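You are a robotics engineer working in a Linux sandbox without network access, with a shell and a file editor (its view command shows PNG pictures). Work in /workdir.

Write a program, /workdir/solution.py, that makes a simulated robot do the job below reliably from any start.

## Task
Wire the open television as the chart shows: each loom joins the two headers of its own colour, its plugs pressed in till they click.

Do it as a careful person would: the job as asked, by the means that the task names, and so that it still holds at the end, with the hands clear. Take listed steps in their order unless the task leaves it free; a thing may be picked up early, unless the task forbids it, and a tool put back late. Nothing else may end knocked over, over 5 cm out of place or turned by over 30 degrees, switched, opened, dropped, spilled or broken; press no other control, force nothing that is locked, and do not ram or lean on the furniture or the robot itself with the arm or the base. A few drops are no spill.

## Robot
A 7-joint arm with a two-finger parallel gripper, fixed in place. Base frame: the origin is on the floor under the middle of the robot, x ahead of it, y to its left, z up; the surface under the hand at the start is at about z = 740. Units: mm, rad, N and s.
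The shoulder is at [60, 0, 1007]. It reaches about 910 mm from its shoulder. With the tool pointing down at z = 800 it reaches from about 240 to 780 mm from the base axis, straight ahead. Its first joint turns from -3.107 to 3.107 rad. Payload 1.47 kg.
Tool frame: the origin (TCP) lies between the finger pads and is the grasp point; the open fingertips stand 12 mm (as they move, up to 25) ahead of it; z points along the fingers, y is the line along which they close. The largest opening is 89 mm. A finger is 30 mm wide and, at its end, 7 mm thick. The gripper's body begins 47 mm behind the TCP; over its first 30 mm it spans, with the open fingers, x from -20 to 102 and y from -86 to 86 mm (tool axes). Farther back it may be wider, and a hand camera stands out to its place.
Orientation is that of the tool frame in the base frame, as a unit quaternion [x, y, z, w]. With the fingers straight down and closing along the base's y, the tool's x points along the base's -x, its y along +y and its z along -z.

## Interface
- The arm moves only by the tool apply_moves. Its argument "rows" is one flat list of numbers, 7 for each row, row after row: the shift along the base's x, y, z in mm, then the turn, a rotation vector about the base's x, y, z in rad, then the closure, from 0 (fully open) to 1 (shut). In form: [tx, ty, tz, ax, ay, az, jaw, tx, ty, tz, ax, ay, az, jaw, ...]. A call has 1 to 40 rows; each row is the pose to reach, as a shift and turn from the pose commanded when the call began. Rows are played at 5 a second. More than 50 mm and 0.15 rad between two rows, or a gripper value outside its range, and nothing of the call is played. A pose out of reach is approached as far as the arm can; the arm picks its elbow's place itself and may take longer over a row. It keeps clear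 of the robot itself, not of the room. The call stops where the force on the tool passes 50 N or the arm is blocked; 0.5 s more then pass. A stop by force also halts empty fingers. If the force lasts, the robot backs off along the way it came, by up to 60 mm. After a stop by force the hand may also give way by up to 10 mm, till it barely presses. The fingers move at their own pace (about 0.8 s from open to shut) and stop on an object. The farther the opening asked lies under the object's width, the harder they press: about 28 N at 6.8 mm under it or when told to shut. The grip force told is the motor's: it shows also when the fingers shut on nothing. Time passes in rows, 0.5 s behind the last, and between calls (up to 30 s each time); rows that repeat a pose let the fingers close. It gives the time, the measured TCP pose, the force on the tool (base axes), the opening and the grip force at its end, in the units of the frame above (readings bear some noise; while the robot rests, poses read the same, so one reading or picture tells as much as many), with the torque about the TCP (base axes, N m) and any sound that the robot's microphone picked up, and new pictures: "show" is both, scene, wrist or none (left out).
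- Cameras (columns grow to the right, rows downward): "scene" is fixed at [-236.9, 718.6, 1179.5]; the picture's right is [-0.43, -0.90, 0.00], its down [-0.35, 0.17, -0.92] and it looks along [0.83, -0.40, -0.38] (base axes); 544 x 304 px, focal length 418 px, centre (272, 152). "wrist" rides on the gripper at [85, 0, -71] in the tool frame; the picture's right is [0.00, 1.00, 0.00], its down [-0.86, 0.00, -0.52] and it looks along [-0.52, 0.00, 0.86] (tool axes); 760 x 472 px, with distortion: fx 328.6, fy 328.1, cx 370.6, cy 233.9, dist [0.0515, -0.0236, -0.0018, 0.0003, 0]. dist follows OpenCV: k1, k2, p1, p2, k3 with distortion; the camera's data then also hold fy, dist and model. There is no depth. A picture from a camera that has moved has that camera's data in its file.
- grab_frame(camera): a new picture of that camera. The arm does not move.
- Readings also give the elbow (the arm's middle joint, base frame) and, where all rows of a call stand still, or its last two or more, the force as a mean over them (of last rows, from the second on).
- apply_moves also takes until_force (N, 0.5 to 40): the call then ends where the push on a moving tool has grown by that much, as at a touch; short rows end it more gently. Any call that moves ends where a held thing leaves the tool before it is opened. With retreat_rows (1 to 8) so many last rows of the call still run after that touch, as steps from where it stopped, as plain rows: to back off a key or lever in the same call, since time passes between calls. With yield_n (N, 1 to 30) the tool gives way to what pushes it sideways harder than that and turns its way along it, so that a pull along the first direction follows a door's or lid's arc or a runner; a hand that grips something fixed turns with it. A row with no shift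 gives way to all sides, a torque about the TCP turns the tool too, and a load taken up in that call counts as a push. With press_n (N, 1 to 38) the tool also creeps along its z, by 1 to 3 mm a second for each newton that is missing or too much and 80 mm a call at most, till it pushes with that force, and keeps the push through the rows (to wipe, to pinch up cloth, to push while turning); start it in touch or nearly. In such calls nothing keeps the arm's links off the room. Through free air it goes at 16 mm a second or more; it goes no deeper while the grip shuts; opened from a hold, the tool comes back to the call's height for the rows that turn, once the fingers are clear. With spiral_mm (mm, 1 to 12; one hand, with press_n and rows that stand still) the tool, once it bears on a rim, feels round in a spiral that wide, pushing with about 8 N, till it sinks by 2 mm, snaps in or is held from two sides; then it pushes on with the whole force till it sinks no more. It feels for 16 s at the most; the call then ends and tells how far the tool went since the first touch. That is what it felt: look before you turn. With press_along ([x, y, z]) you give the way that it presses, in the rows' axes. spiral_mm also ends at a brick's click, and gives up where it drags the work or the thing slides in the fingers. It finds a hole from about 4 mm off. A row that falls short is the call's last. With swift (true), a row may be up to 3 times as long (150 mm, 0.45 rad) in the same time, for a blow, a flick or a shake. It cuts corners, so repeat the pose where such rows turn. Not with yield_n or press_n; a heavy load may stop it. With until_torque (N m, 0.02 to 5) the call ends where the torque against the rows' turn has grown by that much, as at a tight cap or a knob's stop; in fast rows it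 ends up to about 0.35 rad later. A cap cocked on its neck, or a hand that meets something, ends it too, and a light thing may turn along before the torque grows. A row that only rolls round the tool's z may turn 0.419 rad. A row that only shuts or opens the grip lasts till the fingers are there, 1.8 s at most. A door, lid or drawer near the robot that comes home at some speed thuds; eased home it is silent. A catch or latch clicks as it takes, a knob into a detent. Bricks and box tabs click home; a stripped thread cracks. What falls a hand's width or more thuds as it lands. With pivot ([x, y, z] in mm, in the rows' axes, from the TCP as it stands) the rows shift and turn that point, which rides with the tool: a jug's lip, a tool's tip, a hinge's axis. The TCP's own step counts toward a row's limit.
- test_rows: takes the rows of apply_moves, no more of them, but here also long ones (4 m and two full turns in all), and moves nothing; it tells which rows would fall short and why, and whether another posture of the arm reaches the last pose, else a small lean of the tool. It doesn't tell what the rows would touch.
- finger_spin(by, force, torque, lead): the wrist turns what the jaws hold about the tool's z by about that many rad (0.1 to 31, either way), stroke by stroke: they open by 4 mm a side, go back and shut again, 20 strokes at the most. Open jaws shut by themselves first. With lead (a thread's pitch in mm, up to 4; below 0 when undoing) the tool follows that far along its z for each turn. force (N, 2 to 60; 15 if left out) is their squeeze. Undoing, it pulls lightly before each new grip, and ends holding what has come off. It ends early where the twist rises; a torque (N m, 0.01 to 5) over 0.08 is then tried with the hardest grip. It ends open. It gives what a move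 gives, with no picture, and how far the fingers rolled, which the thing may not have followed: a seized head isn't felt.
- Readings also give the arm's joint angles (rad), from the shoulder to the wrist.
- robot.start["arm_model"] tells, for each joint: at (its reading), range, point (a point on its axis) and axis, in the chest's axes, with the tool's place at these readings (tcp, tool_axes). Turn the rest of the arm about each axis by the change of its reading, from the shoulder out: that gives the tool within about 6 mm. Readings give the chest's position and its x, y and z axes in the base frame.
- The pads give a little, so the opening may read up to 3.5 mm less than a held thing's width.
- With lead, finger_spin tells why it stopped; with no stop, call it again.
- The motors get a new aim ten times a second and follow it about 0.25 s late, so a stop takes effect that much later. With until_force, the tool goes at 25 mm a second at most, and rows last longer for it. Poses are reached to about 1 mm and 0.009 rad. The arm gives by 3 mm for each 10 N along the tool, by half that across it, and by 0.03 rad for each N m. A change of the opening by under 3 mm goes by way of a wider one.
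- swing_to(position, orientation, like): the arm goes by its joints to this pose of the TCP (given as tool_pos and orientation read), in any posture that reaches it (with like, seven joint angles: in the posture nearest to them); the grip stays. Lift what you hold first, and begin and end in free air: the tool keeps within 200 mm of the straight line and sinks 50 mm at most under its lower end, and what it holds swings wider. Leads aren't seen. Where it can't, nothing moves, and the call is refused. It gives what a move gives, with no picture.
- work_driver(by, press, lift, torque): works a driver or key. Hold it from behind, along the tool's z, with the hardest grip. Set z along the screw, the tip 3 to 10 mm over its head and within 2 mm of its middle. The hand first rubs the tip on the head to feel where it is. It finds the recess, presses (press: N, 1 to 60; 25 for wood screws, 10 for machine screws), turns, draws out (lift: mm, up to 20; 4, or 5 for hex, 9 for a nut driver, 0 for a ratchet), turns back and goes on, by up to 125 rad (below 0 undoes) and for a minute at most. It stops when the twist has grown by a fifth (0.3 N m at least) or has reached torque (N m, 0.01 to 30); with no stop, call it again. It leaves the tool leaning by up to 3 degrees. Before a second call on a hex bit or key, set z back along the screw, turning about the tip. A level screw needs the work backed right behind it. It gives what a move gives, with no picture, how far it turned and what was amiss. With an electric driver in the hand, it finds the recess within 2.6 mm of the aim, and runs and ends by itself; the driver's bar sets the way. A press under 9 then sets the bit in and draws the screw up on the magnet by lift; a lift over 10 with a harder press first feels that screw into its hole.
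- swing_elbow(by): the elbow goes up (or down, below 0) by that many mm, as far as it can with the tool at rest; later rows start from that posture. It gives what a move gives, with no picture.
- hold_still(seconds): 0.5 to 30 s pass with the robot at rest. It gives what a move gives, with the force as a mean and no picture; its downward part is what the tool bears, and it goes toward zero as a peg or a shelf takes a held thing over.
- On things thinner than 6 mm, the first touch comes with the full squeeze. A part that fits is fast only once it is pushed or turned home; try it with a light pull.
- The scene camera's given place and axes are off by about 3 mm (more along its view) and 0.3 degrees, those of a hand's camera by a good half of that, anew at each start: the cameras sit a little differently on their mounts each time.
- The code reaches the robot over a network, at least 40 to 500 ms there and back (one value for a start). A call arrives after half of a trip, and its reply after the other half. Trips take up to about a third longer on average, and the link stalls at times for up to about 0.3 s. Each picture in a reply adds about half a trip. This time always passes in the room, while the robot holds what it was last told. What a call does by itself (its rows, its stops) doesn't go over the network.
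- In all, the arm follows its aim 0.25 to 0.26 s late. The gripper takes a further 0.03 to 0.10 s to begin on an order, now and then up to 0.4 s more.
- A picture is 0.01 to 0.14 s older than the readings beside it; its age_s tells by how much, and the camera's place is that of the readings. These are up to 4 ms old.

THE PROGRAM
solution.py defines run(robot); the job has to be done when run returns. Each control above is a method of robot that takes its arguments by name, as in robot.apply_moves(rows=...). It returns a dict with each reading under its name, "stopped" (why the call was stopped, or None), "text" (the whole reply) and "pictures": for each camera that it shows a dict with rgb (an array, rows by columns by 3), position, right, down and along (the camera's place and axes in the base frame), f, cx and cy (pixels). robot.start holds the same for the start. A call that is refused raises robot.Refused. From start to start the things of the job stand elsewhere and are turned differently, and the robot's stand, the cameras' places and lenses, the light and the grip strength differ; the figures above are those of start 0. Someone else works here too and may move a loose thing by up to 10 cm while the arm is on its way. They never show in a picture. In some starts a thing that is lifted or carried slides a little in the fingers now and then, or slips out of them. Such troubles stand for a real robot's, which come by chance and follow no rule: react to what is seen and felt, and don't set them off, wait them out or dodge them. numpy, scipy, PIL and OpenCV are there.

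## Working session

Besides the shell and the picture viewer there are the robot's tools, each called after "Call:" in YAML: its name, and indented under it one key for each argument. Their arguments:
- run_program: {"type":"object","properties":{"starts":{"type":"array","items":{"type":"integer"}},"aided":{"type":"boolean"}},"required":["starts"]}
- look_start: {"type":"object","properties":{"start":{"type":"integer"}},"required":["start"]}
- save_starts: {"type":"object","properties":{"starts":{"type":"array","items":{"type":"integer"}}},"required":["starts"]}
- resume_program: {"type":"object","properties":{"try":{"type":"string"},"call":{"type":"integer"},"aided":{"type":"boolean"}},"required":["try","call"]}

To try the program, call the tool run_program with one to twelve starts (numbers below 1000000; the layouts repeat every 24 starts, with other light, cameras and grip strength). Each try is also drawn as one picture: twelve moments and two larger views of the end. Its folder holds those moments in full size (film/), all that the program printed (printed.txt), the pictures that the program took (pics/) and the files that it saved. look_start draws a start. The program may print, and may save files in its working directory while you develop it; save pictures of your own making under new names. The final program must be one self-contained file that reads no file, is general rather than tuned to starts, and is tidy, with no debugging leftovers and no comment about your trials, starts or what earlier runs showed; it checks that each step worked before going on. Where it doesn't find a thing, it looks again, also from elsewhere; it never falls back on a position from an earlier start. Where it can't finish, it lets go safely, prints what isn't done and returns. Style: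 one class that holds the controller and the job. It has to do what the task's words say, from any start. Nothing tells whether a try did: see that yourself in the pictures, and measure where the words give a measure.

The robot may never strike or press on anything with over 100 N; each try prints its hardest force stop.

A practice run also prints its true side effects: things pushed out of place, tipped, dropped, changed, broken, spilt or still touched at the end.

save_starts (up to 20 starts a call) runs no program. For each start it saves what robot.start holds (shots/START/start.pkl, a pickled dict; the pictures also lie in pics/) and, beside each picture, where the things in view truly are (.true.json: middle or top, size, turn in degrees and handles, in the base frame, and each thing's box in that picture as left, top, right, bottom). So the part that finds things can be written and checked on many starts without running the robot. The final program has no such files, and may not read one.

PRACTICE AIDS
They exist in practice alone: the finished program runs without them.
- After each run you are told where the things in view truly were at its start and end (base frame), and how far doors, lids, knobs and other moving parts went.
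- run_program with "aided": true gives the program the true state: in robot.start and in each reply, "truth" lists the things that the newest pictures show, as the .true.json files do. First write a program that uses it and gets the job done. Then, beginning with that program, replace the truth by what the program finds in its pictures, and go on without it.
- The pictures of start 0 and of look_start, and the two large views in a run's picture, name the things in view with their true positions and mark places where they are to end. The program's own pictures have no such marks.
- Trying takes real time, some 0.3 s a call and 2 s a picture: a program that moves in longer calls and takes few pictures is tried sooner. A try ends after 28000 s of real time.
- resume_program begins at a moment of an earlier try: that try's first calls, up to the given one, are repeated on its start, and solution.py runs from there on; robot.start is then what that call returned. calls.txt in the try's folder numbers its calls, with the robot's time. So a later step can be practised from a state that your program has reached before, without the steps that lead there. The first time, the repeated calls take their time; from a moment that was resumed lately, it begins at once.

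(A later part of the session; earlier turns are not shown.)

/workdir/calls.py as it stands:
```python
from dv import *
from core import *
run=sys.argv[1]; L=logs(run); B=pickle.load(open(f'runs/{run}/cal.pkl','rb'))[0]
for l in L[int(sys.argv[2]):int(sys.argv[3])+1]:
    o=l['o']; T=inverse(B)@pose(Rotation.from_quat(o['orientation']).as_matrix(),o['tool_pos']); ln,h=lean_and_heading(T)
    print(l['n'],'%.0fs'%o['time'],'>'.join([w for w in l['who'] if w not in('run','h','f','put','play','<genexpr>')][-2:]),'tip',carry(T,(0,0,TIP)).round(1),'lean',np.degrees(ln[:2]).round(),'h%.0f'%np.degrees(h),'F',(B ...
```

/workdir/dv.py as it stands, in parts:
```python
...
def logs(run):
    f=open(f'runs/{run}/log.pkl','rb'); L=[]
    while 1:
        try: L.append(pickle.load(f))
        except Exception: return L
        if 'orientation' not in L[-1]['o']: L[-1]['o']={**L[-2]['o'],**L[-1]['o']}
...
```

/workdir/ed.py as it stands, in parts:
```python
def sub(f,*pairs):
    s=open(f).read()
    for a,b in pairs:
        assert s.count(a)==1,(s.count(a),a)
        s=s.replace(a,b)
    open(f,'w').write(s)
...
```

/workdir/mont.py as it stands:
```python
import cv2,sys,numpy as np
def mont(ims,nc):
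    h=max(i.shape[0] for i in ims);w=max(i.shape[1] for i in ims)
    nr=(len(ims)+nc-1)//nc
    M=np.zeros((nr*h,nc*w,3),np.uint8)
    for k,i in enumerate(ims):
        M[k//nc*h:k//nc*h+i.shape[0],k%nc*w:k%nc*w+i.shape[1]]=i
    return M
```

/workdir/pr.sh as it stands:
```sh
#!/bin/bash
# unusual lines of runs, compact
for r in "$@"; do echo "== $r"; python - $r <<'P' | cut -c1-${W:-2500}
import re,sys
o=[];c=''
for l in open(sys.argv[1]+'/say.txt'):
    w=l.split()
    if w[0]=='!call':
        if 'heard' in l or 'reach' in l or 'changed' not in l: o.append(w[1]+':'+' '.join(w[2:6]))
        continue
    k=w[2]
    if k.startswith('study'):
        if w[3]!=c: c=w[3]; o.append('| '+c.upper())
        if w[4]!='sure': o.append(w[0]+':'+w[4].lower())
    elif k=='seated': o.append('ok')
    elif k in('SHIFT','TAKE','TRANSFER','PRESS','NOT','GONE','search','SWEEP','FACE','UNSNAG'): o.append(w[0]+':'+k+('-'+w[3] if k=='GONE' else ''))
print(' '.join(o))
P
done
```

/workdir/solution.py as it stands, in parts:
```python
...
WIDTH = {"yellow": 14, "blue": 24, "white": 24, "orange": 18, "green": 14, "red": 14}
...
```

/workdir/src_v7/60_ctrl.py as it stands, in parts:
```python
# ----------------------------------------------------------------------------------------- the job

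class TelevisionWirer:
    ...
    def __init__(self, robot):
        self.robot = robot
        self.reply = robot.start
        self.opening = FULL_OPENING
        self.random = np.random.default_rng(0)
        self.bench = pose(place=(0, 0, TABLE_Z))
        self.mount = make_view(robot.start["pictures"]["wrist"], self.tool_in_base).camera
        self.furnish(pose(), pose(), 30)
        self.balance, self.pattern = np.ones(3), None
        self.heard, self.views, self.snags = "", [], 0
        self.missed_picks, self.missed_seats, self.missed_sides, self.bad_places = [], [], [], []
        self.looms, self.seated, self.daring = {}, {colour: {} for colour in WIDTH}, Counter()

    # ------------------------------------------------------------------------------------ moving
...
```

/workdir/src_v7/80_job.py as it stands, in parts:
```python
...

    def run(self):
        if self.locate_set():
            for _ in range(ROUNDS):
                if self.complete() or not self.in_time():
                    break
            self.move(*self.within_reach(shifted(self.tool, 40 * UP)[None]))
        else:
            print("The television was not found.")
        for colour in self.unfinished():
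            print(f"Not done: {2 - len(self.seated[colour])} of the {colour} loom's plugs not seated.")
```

```bash
cd /workdir; ./pr.sh runs/023_* 2>&1 | cut -c1-260 | head -120; grep -n '!call' runs/023_start240/say.txt
```

```text
== runs/023_start240
14:search | WHITE ok ok | GREEN ok | RED | GREEN ok | YELLOW ok | BLUE | YELLOW ok | BLUE ok ok | RED 195:UNSNAG ok | ORANGE | RED 201:SHIFT 216:FACE ok | ORANGE ok ok 307:['stopped in row 1:
== runs/023_start246
12:search | YELLOW ok | BLUE | YELLOW ok | GREEN ok | RED | GREEN ok | RED ok 116:FACE ok | BLUE ok | WHITE | BLUE ok | WHITE 194:PRESS 216:SWEEP ok 230:TAKE ok | ORANGE ok ok
== runs/023_start255
12:search | YELLOW ok | BLUE | YELLOW ok | RED ok ok | GREEN ok ok | WHITE ok | BLUE | WHITE 168:UNSNAG ok | BLUE ok ok | ORANGE ok 229:FACE ok
== runs/023_start259
29:search | YELLOW ok | BLUE | YELLOW ok | WHITE ok ok | GREEN ok ok | BLUE ok ok | RED ok | ORANGE | RED | ORANGE | RED | ORANGE 227:FACE ok ok | RED 269:SHIFT 276:TRANSFER 286:SHIFT 292:TRANSFER 300:SHIFT 306:TRANSFER 315:SHIFT 329:SHIFT 335:TRANSFER 339:UNS
== runs/023_start260
13:search | RED ok 34:FACE ok | YELLOW ok | BLUE | YELLOW ok | BLUE ok ok | WHITE ok 162:FACE 169:TRANSFER 180:SHIFT 186:TRANSFER 201:TAKE 211:SHIFT 217:TRANSFER 227:SHIFT 233:TRANSFER 252:PRESS 269:SWEEP ok | GREEN ok | ORANGE | GREEN ok | ORANGE ok ok
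== runs/023_start261
12:search | BLUE ok ok | YELLOW ok ok | RED ok ok | WHITE ok ok | ORANGE ok ok | GREEN ok ok
== runs/023_start262
28:search | RED 45:PRESS | WHITE 65:SWEEP ok | YELLOW | WHITE 84:TAKE ok | RED ok ok | GREEN ok ok | YELLOW ok | BLUE | YELLOW ok | BLUE ok ok | ORANGE ok ok
== runs/023_start263
12:search | BLUE ok ok | WHITE ok 71:FACE ok | YELLOW ok ok | GREEN | ORANGE 155:UNSNAG ok 173:['out of reach, approached 174:UNSNAG ok | RED ok | GREEN | RED 203:FACE ok | GREEN ok ok
== runs/023_start283
34:search | YELLOW ok | BLUE | YELLOW ok | WHITE ok 109:PRESS 118:FACE 125:SWEEP ok | BLUE ok ok | GREEN ok ok | RED ok | ORANGE 240:lost 246:search | RED 251:SHIFT | ORANGE 268:FACE ok | RED ok | ORANGE 313:SHIFT ok
44:  !call 194 ['stopped in row 2: the force on the tool changed by as much a']
67:  !call 307 ['stopped in row 1: the force on the tool passed its limit at ']
```

```bash
cd /workdir && ./py calls.py 023_start240 300 312 | cut -c1-330; cat runs/023_start240/printed.txt
```

```text
300 1004s press_on>travel tip [134.3 -11.3 106. ] lean [-0. -0.] h0 F [-0.2  0.5 -0.3] op 0.1 q7 1.1   
301 1008s press_on>move tip [135.8 -10.6  47.8] lean [-0. -0.] h0 F [-0.2 -0.5 -0.1] op 0.1 q7 1.1   
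302 1010s press_on>press_down tip [136.5 -10.6  45.6] lean [ 1. -0.] h0 F [-0.4 -1.3 15.2] op 0.1 q7 1.1   
303 1012s press_on>move tip [132.5 -15.  103.7] lean [-1.  1.] h1 F [0.3 0.1 0.7] op 0.1 q7 1.1   
304 1013s press_on>travel tip [ 40.3 -10.6 107.2] lean [ 0. -0.] h-60 F [-0.2  0.4  0.2] op 0.1 q7 2.2   
305 1016s press_on>move tip [ 40.8 -11.   47.9] lean [ 0. -0.] h-60 F [ 0.3 -1.   3.7] op 0.1 q7 2.2   
306 1018s press_on>press_down tip [ 41.4 -11.1  45.5] lean [ 1. -0.] h-60 F [-0.  -0.7 14. ] op 0.1 q7 2.2   
307 1019s press_on>move tip [ 41.  -11.6  47. ] lean [ 1. -0.] h-60 F [-1.  -0.4  0.9] op 0.1 q7 2.2  stopped in row 1: the force on 
308 1021s press_on>travel tip [ 71.3 -49.6 106.5] lean [0. 0.] h-0 F [-0.7  1.   0.6] op 0.1 q7 1.1   
309 1024s press_on>move tip [ 70.7 -52.1  48.5] lean [-0. -0.] h0 F [ 0.7 -0.  -0.1] op 0.1 q7 1.1   
310 1026s press_on>press_down tip [ 70.6 -51.5  45.7] lean [ 1. -1.] h0 F [-0.4 -1.3 16. ] op 0.1 q7 1.1   
311 1027s press_on>move tip [ 68.6 -54.4 105.1] lean [-1.  0.] h0 F [0.4 0.8 0.1] op 0.1 q7 1.1   
312 1028s press_on>travel tip [ 79.8 -92.3 107.1] lean [-0.  0.] h0 F [-0.1  0.1  0. ] op 0.1 q7 1.1   
SEATED 12 at 1054.4
real 2003 s, in calls 1747 s, cpu 181 MB 352
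```

View /workdir/runs/023_start240/film.png

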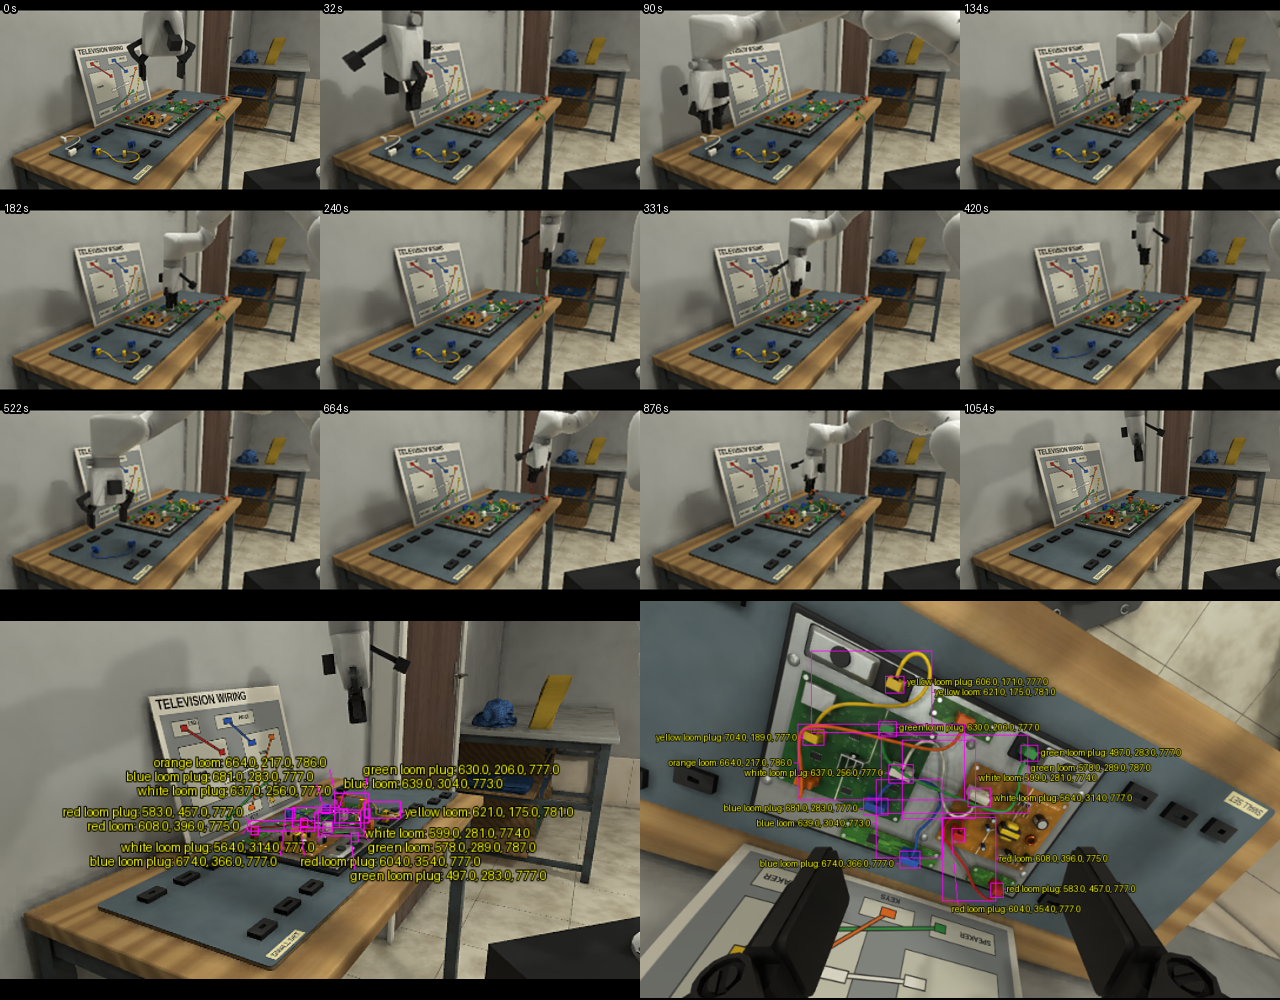

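```bash
cd /workdir && cat > /tmp/q.py <<'EOF'
from dv import *
L=logs('023_start240')
for e in L:
    if 304<=e['n']<=308:
        print(e['n'], {k:(np.round(np.array(v).reshape(-1,7),2).tolist() if k=='rows' else v) for k,v in e['kw'].items()})
        print(e['o']['text']); print()
EOF
./py /tmp/q.py; sed -n 1,30p dv.py
```

```text
304 {'rows': [[-15.67, 16.96, 0.82, -0.0, -0.0, -0.26, 1.0], [-31.34, 33.91, 1.64, -0.01, -0.01, -0.53, 1.0], [-47.01, 50.87, 2.46, -0.01, -0.01, -0.79, 1.0], [-62.69, 67.82, 3.29, -0.01, -0.02, -1.05, 1.0], [-62.69, 67.82, 3.29, -0.01, -0.02, -1.05, 1.0]], 'show': 'none', 'swift': True}
time: 1013.1
tool_pos: [637.0, 256.6, 872.6]
orientation: [-0.609, 0.793, 0.0, 0.0]
wrist_force: [0.1, 0.4, 0.2]
torque: [-0.05, 0.0, -0.01]
opening: 0.1
grasp_force: 22.4
joint angles: [0.538, 0.644, -0.162, 1.419, 0.11, 1.087, 2.189]
elbow: [251.8, 101.3, 1210.2]
joints allow a turn about the tool's z of: [1.047, -5.76]
chest position: [0.1, -0.1, 1006.9]
chest axes: [[1.0, 0.0001, 0.0], [-0.0001, 1.0, 0.0], [0.0, 0.0, 1.0]]

305 {'rows': [[-0.01, -0.03, -4.93, 0.0, 0.0, 0.0, 1.0], [-0.01, -0.06, -9.87, 0.0, 0.0, 0.0, 1.0], [-0.02, -0.09, -14.8, 0.0, 0.0, 0.0, 1.0], [-0.03, -0.13, -19.74, 0.0, 0.0, 0.0, 1.0], [-0.04, -0.16, -24.67, 0.0, 0.0, 0.0, 1.0], [-0.04, -0.19, -29.61, 0.0, 0.0, 0.0, 1.0], [-0.05, -0.22, -34.54, 0.0, 0.0, 0.0, 1.0], [-0.06, -0.25, -39.48, 0.0, 0.0, 0.0, 1.0], [-0.06, -0.28, -44.41, 0.0, 0.0, 0.0, 1.0], [-0.07, -0.32, -49.34, 0.0, 0.0, 0.0, 1.0], [-0.08, -0.35, -54.28, 0.0, 0.0, 0.0, 1.0], [-0.09, -0.38, -59.21, 0.0, 0.0, 0.0, 1.0], [-0.09, -0.38, -59.21, 0.0, 0.0, 0.0, 1.0]], 'show': 'none', 'until_force': 3.5}
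time: 1016.3
tool_pos: [637.1, 256.0, 813.3]
orientation: [-0.609, 0.793, 0.0, 0.0]
wrist_force: [-0.5, -0.9, 3.7]
torque: [-0.01, 0.0, -0.01]
opening: 0.1
grasp_force: 22.0
joint angles: [0.534, 0.719, -0.155, 1.473, 0.124, 0.962, 2.176]
elbow: [265.7, 109.7, 1194.8]
joints allow a turn about the tool's z of: [1.222, -5.76]
chest position: [-0.0, -0.1, 1006.9]
chest axes: [[1.0, 0.0, 0.0001], [0.0, 1.0, 0.0], [-0.0001, 0.0, 1.0]]

306 {'rows': [[0.0, -0.0, 0.0, 0.0, 0.0, -0.0, 1.0], [0.0, -0.0, 0.0, 0.0, 0.0, -0.0, 1.0], [0.0, -0.0, 0.0, 0.0, 0.0, -0.0, 1.0], [0.0, -0.0, 0.0, 0.0, 0.0, -0.0, 1.0], [0.0, -0.0, 0.0, 0.0, 0.0, -0.0, 1.0], [0.0, -0.0, 0.0, 0.0, 0.0, -0.0, 1.0], [0.0, -0.0, 0.0, 0.0, 0.0, -0.0, 1.0]], 'show': 'none', 'press_n': 15, 'press_along': [-0.26266433361747055, -0.1165171883660933, -0.9578262852211513]}
time: 1018.3
tool_pos: [637.2, 255.4, 810.9]
orientation: [-0.609, 0.793, -0.001, 0.005]
wrist_force: [-0.5, -0.5, 14.0]
mean force: [-1.25, -0.86, 11.93]
torque: [-0.02, 0.05, -0.03]
opening: 0.1
grasp_force: 21.8
joint angles: [0.536, 0.712, -0.155, 1.492, 0.126, 0.935, 2.175]
elbow: [262.1, 109.2, 1191.9]
joints allow a turn about the tool's z of: [1.222, -5.76]
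chest position: [-0.2, -0.2, 1006.9]
chest axes: [[1.0, 0.0, 0.0003], [0.0, 1.0, 0.0001], [-0.0003, -0.0001, 1.0]]

307 {'rows': [[-0.1, 0.27, 23.83, -0.0, 0.0, 0.0, 1.0], [-0.19, 0.55, 47.66, -0.0, 0.01, 0.0, 1.0], [-0.29, 0.82, 71.49, -0.0, 0.01, 0.0, 1.0]], 'show': 'none'}
time: 1019.0
tool_pos: [636.6, 255.3, 812.4]
orientation: [-0.609, 0.793, -0.001, 0.005]
wrist_force: [-1.0, 0.4, 0.9]
torque: [0.01, 0.04, 0.01]
opening: 0.1
grasp_force: 22.4
joint angles: [0.536, 0.71, -0.157, 1.494, 0.126, 0.937, 2.175]
elbow: [265.5, 112.5, 1194.0]
joints allow a turn about the tool's z of: [1.222, -5.76]
chest position: [-0.0, -0.1, 1006.9]
chest axes: [[1.0, 0.0, 0.0001], [0.0, 1.0, 0.0], [-0.0001, 0.0, 1.0]]
stops so far: 1, the hardest at 50 N
stopped in row 1: the force on the tool passed its limit at 50 N (the readings are from after the stop); the commanded pose is now the measured one

308 {'rows': [[-1.65, -12.15, 15.0, -0.0, 0.0, 0.26, 1.0], [-3.31, -24.3, 29.99, -0.01, 0.0, 0.52, 1.0], [-4.96, -36.45, 44.99, -0.01, 0.0, 0.79, 1.0], [-6.61, -48.6, 59.99, -0.01, 0.01, 1.05, 1.0], [-6.61, -48.6, 59.99, -0.01, 0.01, 1.05, 1.0]], 'show': 'none', 'swift': True}
time: 1020.7
tool_pos: [631.3, 207.0, 871.9]
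orientation: [0.924, -0.383, 0.001, -0.003]
wrist_force: [0.2, 1.2, 0.6]
torque: [-0.03, -0.01, -0.02]
opening: 0.1
grasp_force: 22.0
joint angles: [0.335, 0.546, 0.016, 1.571, -0.007, 1.018, 1.136]
elbow: [246.5, 66.9, 1229.8]
joints allow a turn about the tool's z of: [2.094, -4.538]
chest position: [0.1, -0.1, 1006.9]
chest axes: [[1.0, -0.0001, 0.0], [0.0001, 1.0, 0.0], [0.0, 0.0, 1.0]]
stops so far: 1, the hardest at 50 N

import pickle,numpy as np,cv2,sys,time,glob,os
from mont import mont
np.set_printoptions(suppress=True,linewidth=200,precision=2)
def logs(run):
    f=open(f'runs/{run}/log.pkl','rb'); L=[]
    while 1:
        try: L.append(pickle.load(f))
        except Exception: return L
        if 'orientation' not in L[-1]['o']: L[-1]['o']={**L[-2]['o'],**L[-1]['o']}
def bgr(a): return np.ascontiguousarray(np.clip(a,0,255).astype(np.uint8)[:,:,::-1])
def save(ims,nc,f='v/a.png',s=1):
    m=mont(ims,nc)
    cv2.imwrite(f,m if s==1 else cv2.resize(m,None,fx=s,fy=s,interpolation=cv2.INTER_AREA))
class Fake:
    class Refused(Exception): pass
    def __init__(s,start): s.start=start
def wirer(L):
    import core
    return core.TelevisionWirer(Fake(L[0]['o']))
def pics(L): return [l for l in L if 'wrist' in (l['o'].get('pictures') or {})]
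def views_of(W,ls):
    out=[]
    for l in ls:
        W.reply=l['o']; v=W.view(); v.n=l['n']; v.truth=l['o'].get('truth'); out.append(v)
    return out
def calibrated(run,allv=True):
    """wirer with bench+mount fitted from the log's first 4 views (cached), and all views"""
    import core
    L=logs(run); W=wirer(L); f=f'runs/{run}/cal.pkl'
    if os.path.exists(f):
```

```bash
cd /workdir && cat > /tmp/q.py <<'EOF'
from dv import *
for r in ('023_start240','023_start261'):
  L=logs(r)
  for i,e in enumerate(L):
    if 'press_down' in e['who']:
        n=L[i+1]; rows=np.array(n['kw']['rows']).reshape(-1,7)
        p0=np.array(e['o']['tool_pos']); p1=np.array(n['o']['tool_pos'])
        n2=L[i+2]; rows2=np.array(n2['kw'].get('rows',[0]*7)).reshape(-1,7); p2=np.array(n2['o']['tool_pos'])
        print(e['n'], e['kw']['press_n'], 'F',e['o']['wrist_force'], n['who'][-4:-2], 'miss',p1-p0-rows[-1,:3], 'F',n['o']['wrist_force'], 'miss2', p2-p1-rows2[-1,:3], 'reach %.0f'%np.hypot(*p0[:2]), 'dt %.1f'%(n['o']['time']-e['o']['time']))
EOF
./py /tmp/q.py
```

```text
30 21.0 F [-6.4, -3.3, 24.7] ['grip_to', 'play'] miss [ 0.  -0.  -0.6] F [-0.1, -0.3, 0.5] miss2 [ -4.46  -2.26 -15.69] reach 638 dt 1.6
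47 21.0 F [-3.8, -0.1, 24.1] ['grip_to', 'play'] miss [0.  0.  0.2] F [-0.5, 0.0, -0.4] miss2 [ -5.02  -2.42 -18.  ] reach 686 dt 2.1
68 21.0 F [-5.3, -2.3, 23.4] ['grip_to', 'play'] miss [-0.3  0.3 -0.3] F [-0.2, -0.1, 0.0] miss2 [ -3.72  -2.22 -13.3 ] reach 571 dt 1.6
89 21.0 F [-5.8, -0.9, 23.1] ['grip_to', 'play'] miss [-0.1  0.   0.3] F [0.0, 0.4, -0.3] miss2 [ -4.68  -1.37 -17.8 ] reach 662 dt 2.1
110 21.0 F [-7.3, -1.5, 24.5] ['grip_to', 'play'] miss [-0.1  0.1 -0.9] F [-0.5, -0.7, 0.5] miss2 [ -3.91  -1.71 -13.5 ] reach 632 dt 1.6
132 21.0 F [-5.6, -1.7, 23.1] ['grip_to', 'play'] miss [-0.  -0.1 -0.7] F [-0.1, -0.5, -1.4] miss2 [ -5.66  -0.66 -18.6 ] reach 733 dt 1.6
154 21.0 F [-3.4, -0.8, 22.5] ['grip_to', 'play'] miss [ 0.  -0.2 -1. ] F [0.0, 0.6, -0.2] miss2 [ -4.54  -2.62 -18.69] reach 736 dt 1.6
170 21.0 F [-3.3, -1.5, 22.7] ['grip_to', 'play'] miss [ 0.  -0.1 -0.6] F [0.9, 0.1, -0.5] miss2 [ -5.66  -3.21 -20.33] reach 756 dt 1.6
192 21.0 F [-0.5, -1.3, 20.3] ['grip_to', 'play'] miss [ 0.3 -0.1 -0.3] F [-0.4, 0.6, 0.9] miss2 [ -0.86  -0.56 -80.69] reach 703 dt 1.6
231 15 F [0.5, -2.3, 15.6] ['move', 'play'] miss [ -3.46  -2.1  -14.99] F [-0.4, 0.2, 0.2] miss2 [-0.63 -0.52  0.21] reach 740 dt 1.3
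252 21.0 F [-5.3, -2.0, 23.2] ['grip_to', 'play'] miss [-0.  -0.  -0.7] F [0.1, -0.6, -0.7] miss2 [ -4.98  -2.58 -20.1 ] reach 774 dt 1.8
268 21.0 F [-5.5, -2.1, 23.3] ['grip_to', 'play'] miss [-0.2  0.1 -0.5] F [0.2, -1.0, 0.5] miss2 [ -3.9   -2.85 -15.11] reach 593 dt 1.6
282 15 F [-1.0, -1.9, 15.6] ['move', 'play'] miss [ -3.63  -2.59 -10.69] F [0.1, -0.2, -0.1] miss2 [ 0.08  0.4  -0.89] reach 572 dt 1.2
286 15 F [-2.3, -1.1, 16.1] ['move', 'play'] miss [ -2.92  -2.   -11.69] F [0.0, 0.6, -0.7] miss2 [ 0.19  0.79 -1.19] reach 645 dt 1.4
290 15 F [-3.6, -2.4, 18.1] ['move', 'play'] miss [ -4.01  -2.71 -14.89] F [0.5, 1.1, -0.3] miss2 [0.81 0.42 1.91] reach 699 dt 1.2
294 15 F [-0.2, -0.4, 14.9] ['move', 'play'] miss [ -3.89  -2.28 -14.19] F [0.0, -0.3, -0.4] miss2 [0.62 0.58 0.01] reach 740 dt 1.4
298 15 F [-2.1, 0.1, 15.7] ['move', 'play'] miss [ -3.48  -2.12 -13.19] F [0.0, -0.1, -0.4] miss2 [-1.28  0.56 -0.99] reach 737 dt 1.2
302 15 F [-1.2, -0.6, 15.2] ['move', 'play'] miss [ -4.68  -0.84 -13.29] F [0.3, -0.1, 0.7] miss2 [0.09 0.38 0.21] reach 730 dt 1.4
306 15 F [-0.5, -0.5, 14.0] ['move', 'play'] miss [ -0.31  -0.92 -69.99] F [-1.0, 0.4, 0.9] miss2 [ 1.31  0.3  -0.49] reach 686 dt 0.7
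310 15 F [-1.2, -0.7, 16.0] ['move', 'play'] miss [ -3.49  -0.9  -11.89] F [0.8, 0.3, 0.1] miss2 [ 1.25 -0.48  0.11] reach 662 dt 1.3
314 15 F [-3.2, -0.4, 18.3] ['move', 'play'] miss [ -2.75  -1.08 -11.49] F [0.7, 1.1, -0.7] miss2 [-1.24  0.41  0.21] reach 627 dt 1.3
318 15 F [-2.0, -2.0, 16.5] ['move', 'play'] miss [ -3.44  -0.99 -10.49] F [0.3, 0.4, -0.6] miss2 [-0.15 -0.04 -0.84] reach 598 dt 1.2
29 21.0 F [-5.1, -1.9, 24.1] ['grip_to', 'play'] miss [0.  0.  0.2] F [0.1, 0.9, 0.3] miss2 [ -3.3  -3.  -14.8] reach 584 dt 2.0
45 21.0 F [-3.8, -4.3, 23.6] ['grip_to', 'play'] miss [ 0.2 -0.1 -0.8] F [0.0, 0.2, 0.1] miss2 [ -3.41  -3.21 -15.79] reach 625 dt 1.6
66 21.0 F [-4.9, -2.8, 21.8] ['grip_to', 'play'] miss [-0.2 -0.  -1.2] F [0.5, -0.3, 0.4] miss2 [ -3.04  -1.25 -13.79] reach 558 dt 1.6
82 21.0 F [-3.6, -1.8, 23.3] ['grip_to', 'play'] miss [-0.1 -0.   0.2] F [0.0, 0.0, -0.6] miss2 [ -3.36  -2.16 -12.  ] reach 465 dt 1.6
103 21.0 F [-2.8, -4.5, 24.1] ['grip_to', 'play'] miss [-0.1  0.   0.2] F [-0.5, -0.3, -0.3] miss2 [ -2.13  -3.93 -16.69] reach 631 dt 2.1
119 21.0 F [-3.8, -5.3, 23.9] ['grip_to', 'play'] miss [ 0.  -0.1  0.4] F [-0.2, 0.8, -0.7] miss2 [ -3.11  -2.81 -14.8 ] reach 571 dt 2.0
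140 21.0 F [-4.1, -5.1, 25.8] ['grip_to', 'play'] miss [-0.2 -0.1 -0.6] F [0.1, 0.4, -0.5] miss2 [ -2.52  -2.72 -12.29] reach 513 dt 1.6
156 21.0 F [-2.8, -1.2, 25.5] ['grip_to', 'play'] miss [ 0.  -0.1  0.2] F [0.2, 0.3, -0.1] miss2 [ -3.14  -3.78 -12.73] reach 546 dt 2.0
178 21.0 F [-4.0, -3.1, 25.0] ['grip_to', 'play'] miss [ 0.3 -0.3 -0.6] F [0.2, -0.3, 1.1] miss2 [-2.14 -1.44 -9.8 ] reach 448 dt 1.6
194 21.0 F [-3.2, -3.6, 22.8] ['grip_to', 'play'] miss [ 0.   0.3 -0.6] F [0.3, 0.2, -0.3] miss2 [ -4.22  -1.76 -15.08] reach 602 dt 1.6
216 21.0 F [-5.1, -8.6, 29.1] ['grip_to', 'play'] miss [-0.1 -0.   0.4] F [0.6, 0.9, -0.2] miss2 [-2.67 -2.69 -6.98] reach 442 dt 2.0
233 21.0 F [-5.1, -4.1, 23.5] ['grip_to', 'play'] miss [-0.2 -0.1 -0.8] F [-0.9, 1.1, 0.6] miss2 [ -3.12  -2.52 -11.5 ] reach 502 dt 1.6
247 15 F [-2.8, -2.5, 17.6] ['move', 'play'] miss [-1.26 -2.74 -8.84] F [-0.7, -0.1, -0.2] miss2 [0.85 0.35 0.46] reach 442 dt 1.2
251 15 F [-1.7, -3.2, 17.3] ['move', 'play'] miss [-2.25 -2.35 -8.94] F [-0.4, -0.2, -0.4] miss2 [ 0.26  0.54 -0.54] reach 512 dt 1.2
255 15 F [-1.4, -1.8, 16.9] ['move', 'play'] miss [ -2.04  -2.46 -10.94] F [-0.4, 0.0, 0.0] miss2 [-0.43 -0.43  0.36] reach 568 dt 1.1
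259 15 F [-3.1, -2.6, 16.1] ['move', 'play'] miss [ -2.13  -2.93 -12.44] F [1.4, -0.1, 0.6] miss2 [0.3  0.72 1.16] reach 632 dt 1.3
263 15 F [-2.0, -1.5, 17.0] ['move', 'play'] miss [ -2.5   -2.78 -12.34] F [0.8, -0.2, -0.1] miss2 [ 1.2  -0.36  0.56] reach 628 dt 1.3
267 15 F [-3.7, -3.5, 16.3] ['move', 'play'] miss [ -3.5   -2.16 -11.64] F [-0.3, -0.7, -0.5] miss2 [-0.12 -0.68  0.56] reach 583 dt 1.2
271 15 F [-1.4, -1.5, 14.9] ['move', 'play'] miss [ -3.02  -2.08 -11.74] F [0.0, 0.0, -0.2] miss2 [ 1.4  -0.28  1.26] reach 606 dt 1.2
275 15 F [-2.5, -1.4, 15.9] ['move', 'play'] miss [-2.7  -2.48 -9.74] F [0.5, -0.5, -0.4] miss2 [-0.84  0.63 -1.14] reach 558 dt 1.3
279 15 F [-2.4, -2.6, 17.1] ['move', 'play'] miss [-2.64 -1.67 -9.24] F [0.0, -0.2, 0.0] miss2 [-0.01 -0.55  0.06] reach 532 dt 1.3
283 15 F [-2.5, -0.6, 15.4] ['move', 'play'] miss [-2.71 -2.75 -9.64] F [-0.5, 0.1, 0.0] miss2 [ 0.14 -0.03 -1.24] reach 501 dt 1.1
287 15 F [-2.1, -0.5, 17.5] ['move', 'play'] miss [-2.66 -1.03 -8.64] F [0.2, -0.4, -0.9] miss2 [-0.56 -0.64 -0.54] reach 461 dt 1.2
291 15 F [-1.2, -1.3, 16.0] ['move', 'play'] miss [-2.26 -1.94 -7.64] F [-1.0, 0.8, 0.8] miss2 [ 1.51 -0.33  0.2 ] reach 447 dt 1.2
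```

```bash
cd /workdir && grep -c "passed its limit" runs/01[5-9]*/say.txt runs/02*/say.txt | grep -v ":0"; ls runs/023_start240; head -5 runs/023_start240/calls.txt; sed -n 305,309p runs/023_start240/calls.txt | cut -c1-300; ./py calls.py 023_start240 188 198 | cut -c1-200
```

```text
runs/016_start31/say.txt:10
runs/023_start240/say.txt:1
cal.pkl
calls.txt
film
film.png
log.pkl
pics
printed.txt
say.txt
solution.py
state.pkl
1 3.8 s apply_moves
2 8.5 s apply_moves
3 10.8 s swing_to
4 14.2 s apply_moves
5 16.6 s apply_moves
305 1016.3 s apply_moves
306 1018.3 s apply_moves
307 1019.0 s apply_moves
308 1020.7 s apply_moves
309 1023.9 s apply_moves
188 683s carry_through>move tip [-52.2  37.9  76.7] lean [-0.  0.] h90 F [-0.1  0.1  0.1] op 14.1 q7 0.0   
189 685s insert>move tip [-52.6  38.3  59.2] lean [ 0. -0.] h90 F [ 0.1 -0.1  0. ] op 14.1 q7 0.0   
190 687s insert>move tip [-52.2  37.7  44.9] lean [-0.  0.] h90 F [ 0.6  0.1 -0.2] op 14.1 q7 0.0   
191 694s bring_home>insert tip [-52.2  38.2  37.2] lean [ 0. -0.] h90 F [-0.8  1.7 -2.7] op 14.1 q7 0.0 snap stopped in row 5: it sank and  [-0.4, 0.1, -4.3]
192 696s insert>press_down tip [-52.1  38.3  36.4] lean [ 1. -0.] h90 F [ 0.6 -1.3 20.3] op 14.1 q7 0.1   
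193 697s let_go>grip_to tip [-51.8  38.5  36.1] lean [ 1. -0.] h90 F [-0.7  0.1  0.9] op 20.8 q7 0.1   
194 698s let_go>move tip [-52.   36.8  35.4] lean [ 1. -0.] h90 F [1.7 0.7 1.9] op 20.8 q7 0.1  stopped in row 2: the force on 
195 703s let_go>move tip [-51.7  36.7 116.3] lean [0. 0.] h90 F [ 0.4 -0.1  0. ] op 20.8 q7 0.0   
196 705s look>travel tip [177.4 -53.9 149.7] lean [ 2. -7.] h67 F [-0.4 -0.7  0.2] op 88.6 q7 0.0   
197 708s look>travel tip [ 324.6 -150.2  154.4] lean [17. -2.] h24 F [-0.4 -0.4 -0.1] op 88.6 q7 0.3   
198 711s look>travel tip [213.9 -84.  156.4] lean [4. 5.] h-104 F [ 1.5 -0.5 -0.1] op 88.6 q7 2.6   
```

```bash
cd /workdir && grep -H "heard" runs/02[1-3]*/say.txt | cut -c1-120; sed -n '/SHIFT/,$p' runs/023_start259/say.txt | cut -c1-200 | head -90
```

```text
runs/021_start115/say.txt:  !call 459 heard pop, thud, thud
 269 1061s SHIFT red (5 111 46 y145 t157) risk 8.7 at 56 lean 27
 275 1077s REST (3 152 37 y159 t96)
  !call 276 ['stopped in row 12: the force on the tool changed by as much ']
 276 1082s TRANSFER FAILED 2.5 stopped in row 12: the force on the tool changed by as much as was asked; the commanded pose now lies on the row's line, as far along as the tool got
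  !call 277 ['stopped in row 11: the force on the tool changed by as much ']
 286 1111s study red sure 1.74 (-12 130 16 y50 t125)
 286 1111s SHIFT red (-12 130 16 y50 t125) risk 8.1 at 71 lean 31
 291 1124s REST (-0 111 31 y-75 t94)
  !call 292 ['stopped in row 8: the force on the tool changed by as much a']
 292 1128s TRANSFER FAILED 2.9 stopped in row 8: the force on the tool changed by as much as was asked; the commanded pose now lies on the row's line, as far along as the tool got
 300 1152s study red sure 1.71 (3 133 16 y46 t117)
 300 1152s SHIFT red (3 133 16 y46 t117) risk 5.2 at 23 lean 24
 305 1167s REST (-17 167 15 y-145 t52)
  !call 306 ['stopped in row 17: the force on the tool changed by as much ']
 306 1172s TRANSFER FAILED 2.6 stopped in row 17: the force on the tool changed by as much as was asked; the commanded pose now lies on the row's line, as far along as the tool got
 315 1200s study red sure 1.74 (-11 130 15 y-27 t89)
 315 1200s SHIFT red (-11 130 15 y-27 t89) risk 4.7 at 21 lean 37
 320 1213s REST (-3 86 40 y-56 t61)
 329 1243s study red sure 1.71 (11 99 30 y-21 t74)
 329 1243s SHIFT red (11 99 30 y-21 t74) risk 4.2 at 21 lean 18
 334 1257s REST (8 59 30 y-51 t53)
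  !call 335 ['stopped in row 10: the force on the tool changed by as much ']
 335 1261s TRANSFER FAILED 3.0 stopped in row 10: the force on the tool changed by as much as was asked; the commanded pose now lies on the row's line, as far along as the tool got
  !call 338 ['stopped in row 3: the force on the tool changed by as much a']
 339 1272s UNSNAG 1
 349 1303s study+ red sure 1.75 (-7 132 14 y-20 t90)
 349 1303s SHIFT red (-7 132 14 y-20 t90) risk 4.2 at 24 lean 30
 354 1317s REST (-2 71 31 y-73 t61)
  !call 355 ['stopped in row 10: the force on the tool changed by as much ']
 355 1321s TRANSFER FAILED 2.8 stopped in row 10: the force on the tool changed by as much as was asked; the commanded pose now lies on the row's line, as far along as the tool got
 363 1344s study red sure 1.72 (-24 132 15 y-20 t63)
 363 1344s plan (-24 132 15 y-20 t63) -> (-52 34 37 y180 t0) cost 20.3 risk 9.0 pitch -38 shift -9 depth 1.0 open 9 lean 28 q7 -0.6>2.7 
 374 1375s in [ 0.  -0.9  0.8] 
  !call 376 ['stopped in row 2: the force on the tool changed by as much a']
 377 1384s UNSNAG 1
 377 1384s seated
 381 1395s study red sure 1.62 
 384 1409s signs red (-52 34 37 y180 t0) [0.22 0.26]
 387 1420s signs red (-52 34 37 y180 t0) [0.07 0.32]
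  !call 417 ['stopped in row 13: the force on the tool changed by as much ']
```

```bash
cd /workdir && sed -n '/ 162 /,/ 275 /p' runs/023_start260/say.txt | cut -c1-200 | head -70; ls runs/023_start259/film
```

```text
 162  583s study white sure 1.30 (58 -120 28 y174 t33)
 162  583s plan (58 -120 28 y174 t33) -> (40 -12 37 y180 t0) cost 12.3 risk 4.3 pitch -7 shift -18 depth 0.0 open 9 lean 19 q7 -2.1>-1.7 
 162  583s FACE white phi 8 shift -18 depth 3 area 60
  !call 169 ['stopped in row 9: the force on the tool changed by as much a']
 169  602s TRANSFER FAILED 9.1 stopped in row 9: the force on the tool changed by as much as was asked; the commanded pose now lies on the row's line, as far along as the tool got
 169  602s REST (45 -139 23 y161 t0)
 180  635s study+ white sure 1.58 (51 -141 19 y153 t76)
 180  635s SHIFT white (51 -141 19 y153 t76) risk 9.5 at 100 lean 10
 185  654s REST (100 6 43 y-153 t69)
  !call 186 ['stopped in row 4: the force on the tool changed by as much a']
 186  656s TRANSFER FAILED 2.4 stopped in row 4: the force on the tool changed by as much as was asked; the commanded pose now lies on the row's line, as far along as the tool got
 195  677s study white sure 1.61 (50 -138 23 y175 t59)
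 195  677s plan (50 -138 23 y175 t59) -> (40 -12 37 y180 t0) cost 15.4 risk 4.8 pitch -22 shift -3 depth 1.0 open 9 lean 35 q7 -1.5>-0.2 
 201  691s TAKE FAILED 12.3
 211  722s study+ white sure 1.60 (52 -140 19 y158 t83)
 211  722s SHIFT white (52 -140 19 y158 t83) risk 9.7 at 102 lean 32
 216  738s REST (99 11 58 y-110 t58)
  !call 217 ['stopped in row 4: the force on the tool changed by as much a']
 217  740s TRANSFER FAILED 3.1 stopped in row 4: the force on the tool changed by as much as was asked; the commanded pose now lies on the row's line, as far along as the tool got
 227  772s study+ white sure 1.61 (45 -139 19 y147 t83)
 227  772s SHIFT white (45 -139 19 y147 t83) risk 9.0 at 57 lean 3
 232  786s REST (109 -36 37 y-142 t80)
  !call 233 ['stopped in row 9: the force on the tool changed by as much a']
 233  790s TRANSFER FAILED 2.8 stopped in row 9: the force on the tool changed by as much as was asked; the commanded pose now lies on the row's line, as far along as the tool got
 241  812s study white sure 1.38 (43 -123 30 y-38 t86)
 241  812s plan (43 -123 30 y-38 t86) -> (40 -12 37 y0 t0) cost 19.7 risk 12.1 pitch -38 shift -3 depth 1.0 open 11 lean 54 q7 -1.9>-0.2 
 252  856s PRESS FAILED [-0.5 -2.9 47.4] 
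 252  856s REST (93 -1 42 y46 t0)
 262  883s study white sure 1.63 (80 -7 40 y-136 t38)
 262  883s plan (80 -7 40 y-136 t38) -> (40 -12 37 y180 t0) cost 9.7 risk 2.1 pitch -7 shift -3 depth 3.0 open 7 lean 30 q7 -1.9>-0.3 
 269  902s SWEEP [11.  5.]
 273  920s in [-0.4  0.6  0.4] 
 275  926s seated
00_0s.png
01_52s.png
02_99s.png
03_155s.png
04_241s.png
05_361s.png
06_455s.png
07_665s.png
08_945s.png
09_1167s.png
10_1368s.png
11_1540s.png
```

```bash
cd /workdir && cat > /tmp/e.py <<'EOF'
from ed import *
sub('src/60_ctrl.py',
 ("# ----------------------------------------------------------------------------------------- the job\n", "# -------------------------------------------------------------------------------------- controller\n"),
 ("""        self.balance, self.pattern = np.ones(3), None
        self.heard, self.views, self.snags = "", [], 0
        self.missed_picks, self.missed_seats, self.missed_sides, self.bad_places = [], [], [], []
        self.looms, self.seated, self.daring = {}, {colour: {} for colour in WIDTH}, Counter()
""", """        self.balance, self.pattern = np.ones(3), None  # the camera's white balance, the boards' fine pattern
        self.heard, self.views = "", []
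        self.looms, self.seated = {}, {colour: {} for colour in WIDTH}
        # What has failed, so that the next plan differs, and how much more risk each loom's next pick may bear.
        self.missed_picks, self.missed_seats, self.missed_sides, self.bad_places = [], [], [], []
        self.snags, self.daring = 0, Counter()
"""))
sub('src/80_job.py', ("    def run(self):\n", '    def run(self):\n        """Do the whole job, end with the hand clear of the set, and print what is not done."""\n'))
EOF
./py /tmp/e.py; ./build.sh; python lint.py; awk 'length>120' solution.py; rm -rf src_v7 && cp -r src src_v7; cp solution.py final_v7.py; md5sum solution.py; tail -25 solution.py; grep -n "open(\|pickle\|truth\|print(" solution.py
```

```text
1701 solution.py
unused __init__
undefined {'refusal'}
2c770f2adb98adab1124be4043725bb0  solution.py
            self.search()
            self.wire()
            self.inspect()
            self.press_all()
            return self.inspect() and not self.unfinished()
        except self.robot.Refused as refusal:
            print("A move was refused:", refusal)
            self.let_go(self.reply["opening"])
            return False

    def run(self):
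        """Do the whole job, end with the hand clear of the set, and print what is not done."""
        if self.locate_set():
            for _ in range(ROUNDS):
                if self.complete() or not self.in_time():
                    break
            self.move(*self.within_reach(shifted(self.tool, 40 * UP)[None]))
        else:
            print("The television was not found.")
        for colour in self.unfinished():
            print(f"Not done: {2 - len(self.seated[colour])} of the {colour} loom's plugs not seated.")


def run(robot):
    TelevisionWirer(robot).run()
1683:            print("A move was refused:", refusal)
1695:            print("The television was not found.")
1697:            print(f"Not done: {2 - len(self.seated[colour])} of the {colour} loom's plugs not seated.")
```

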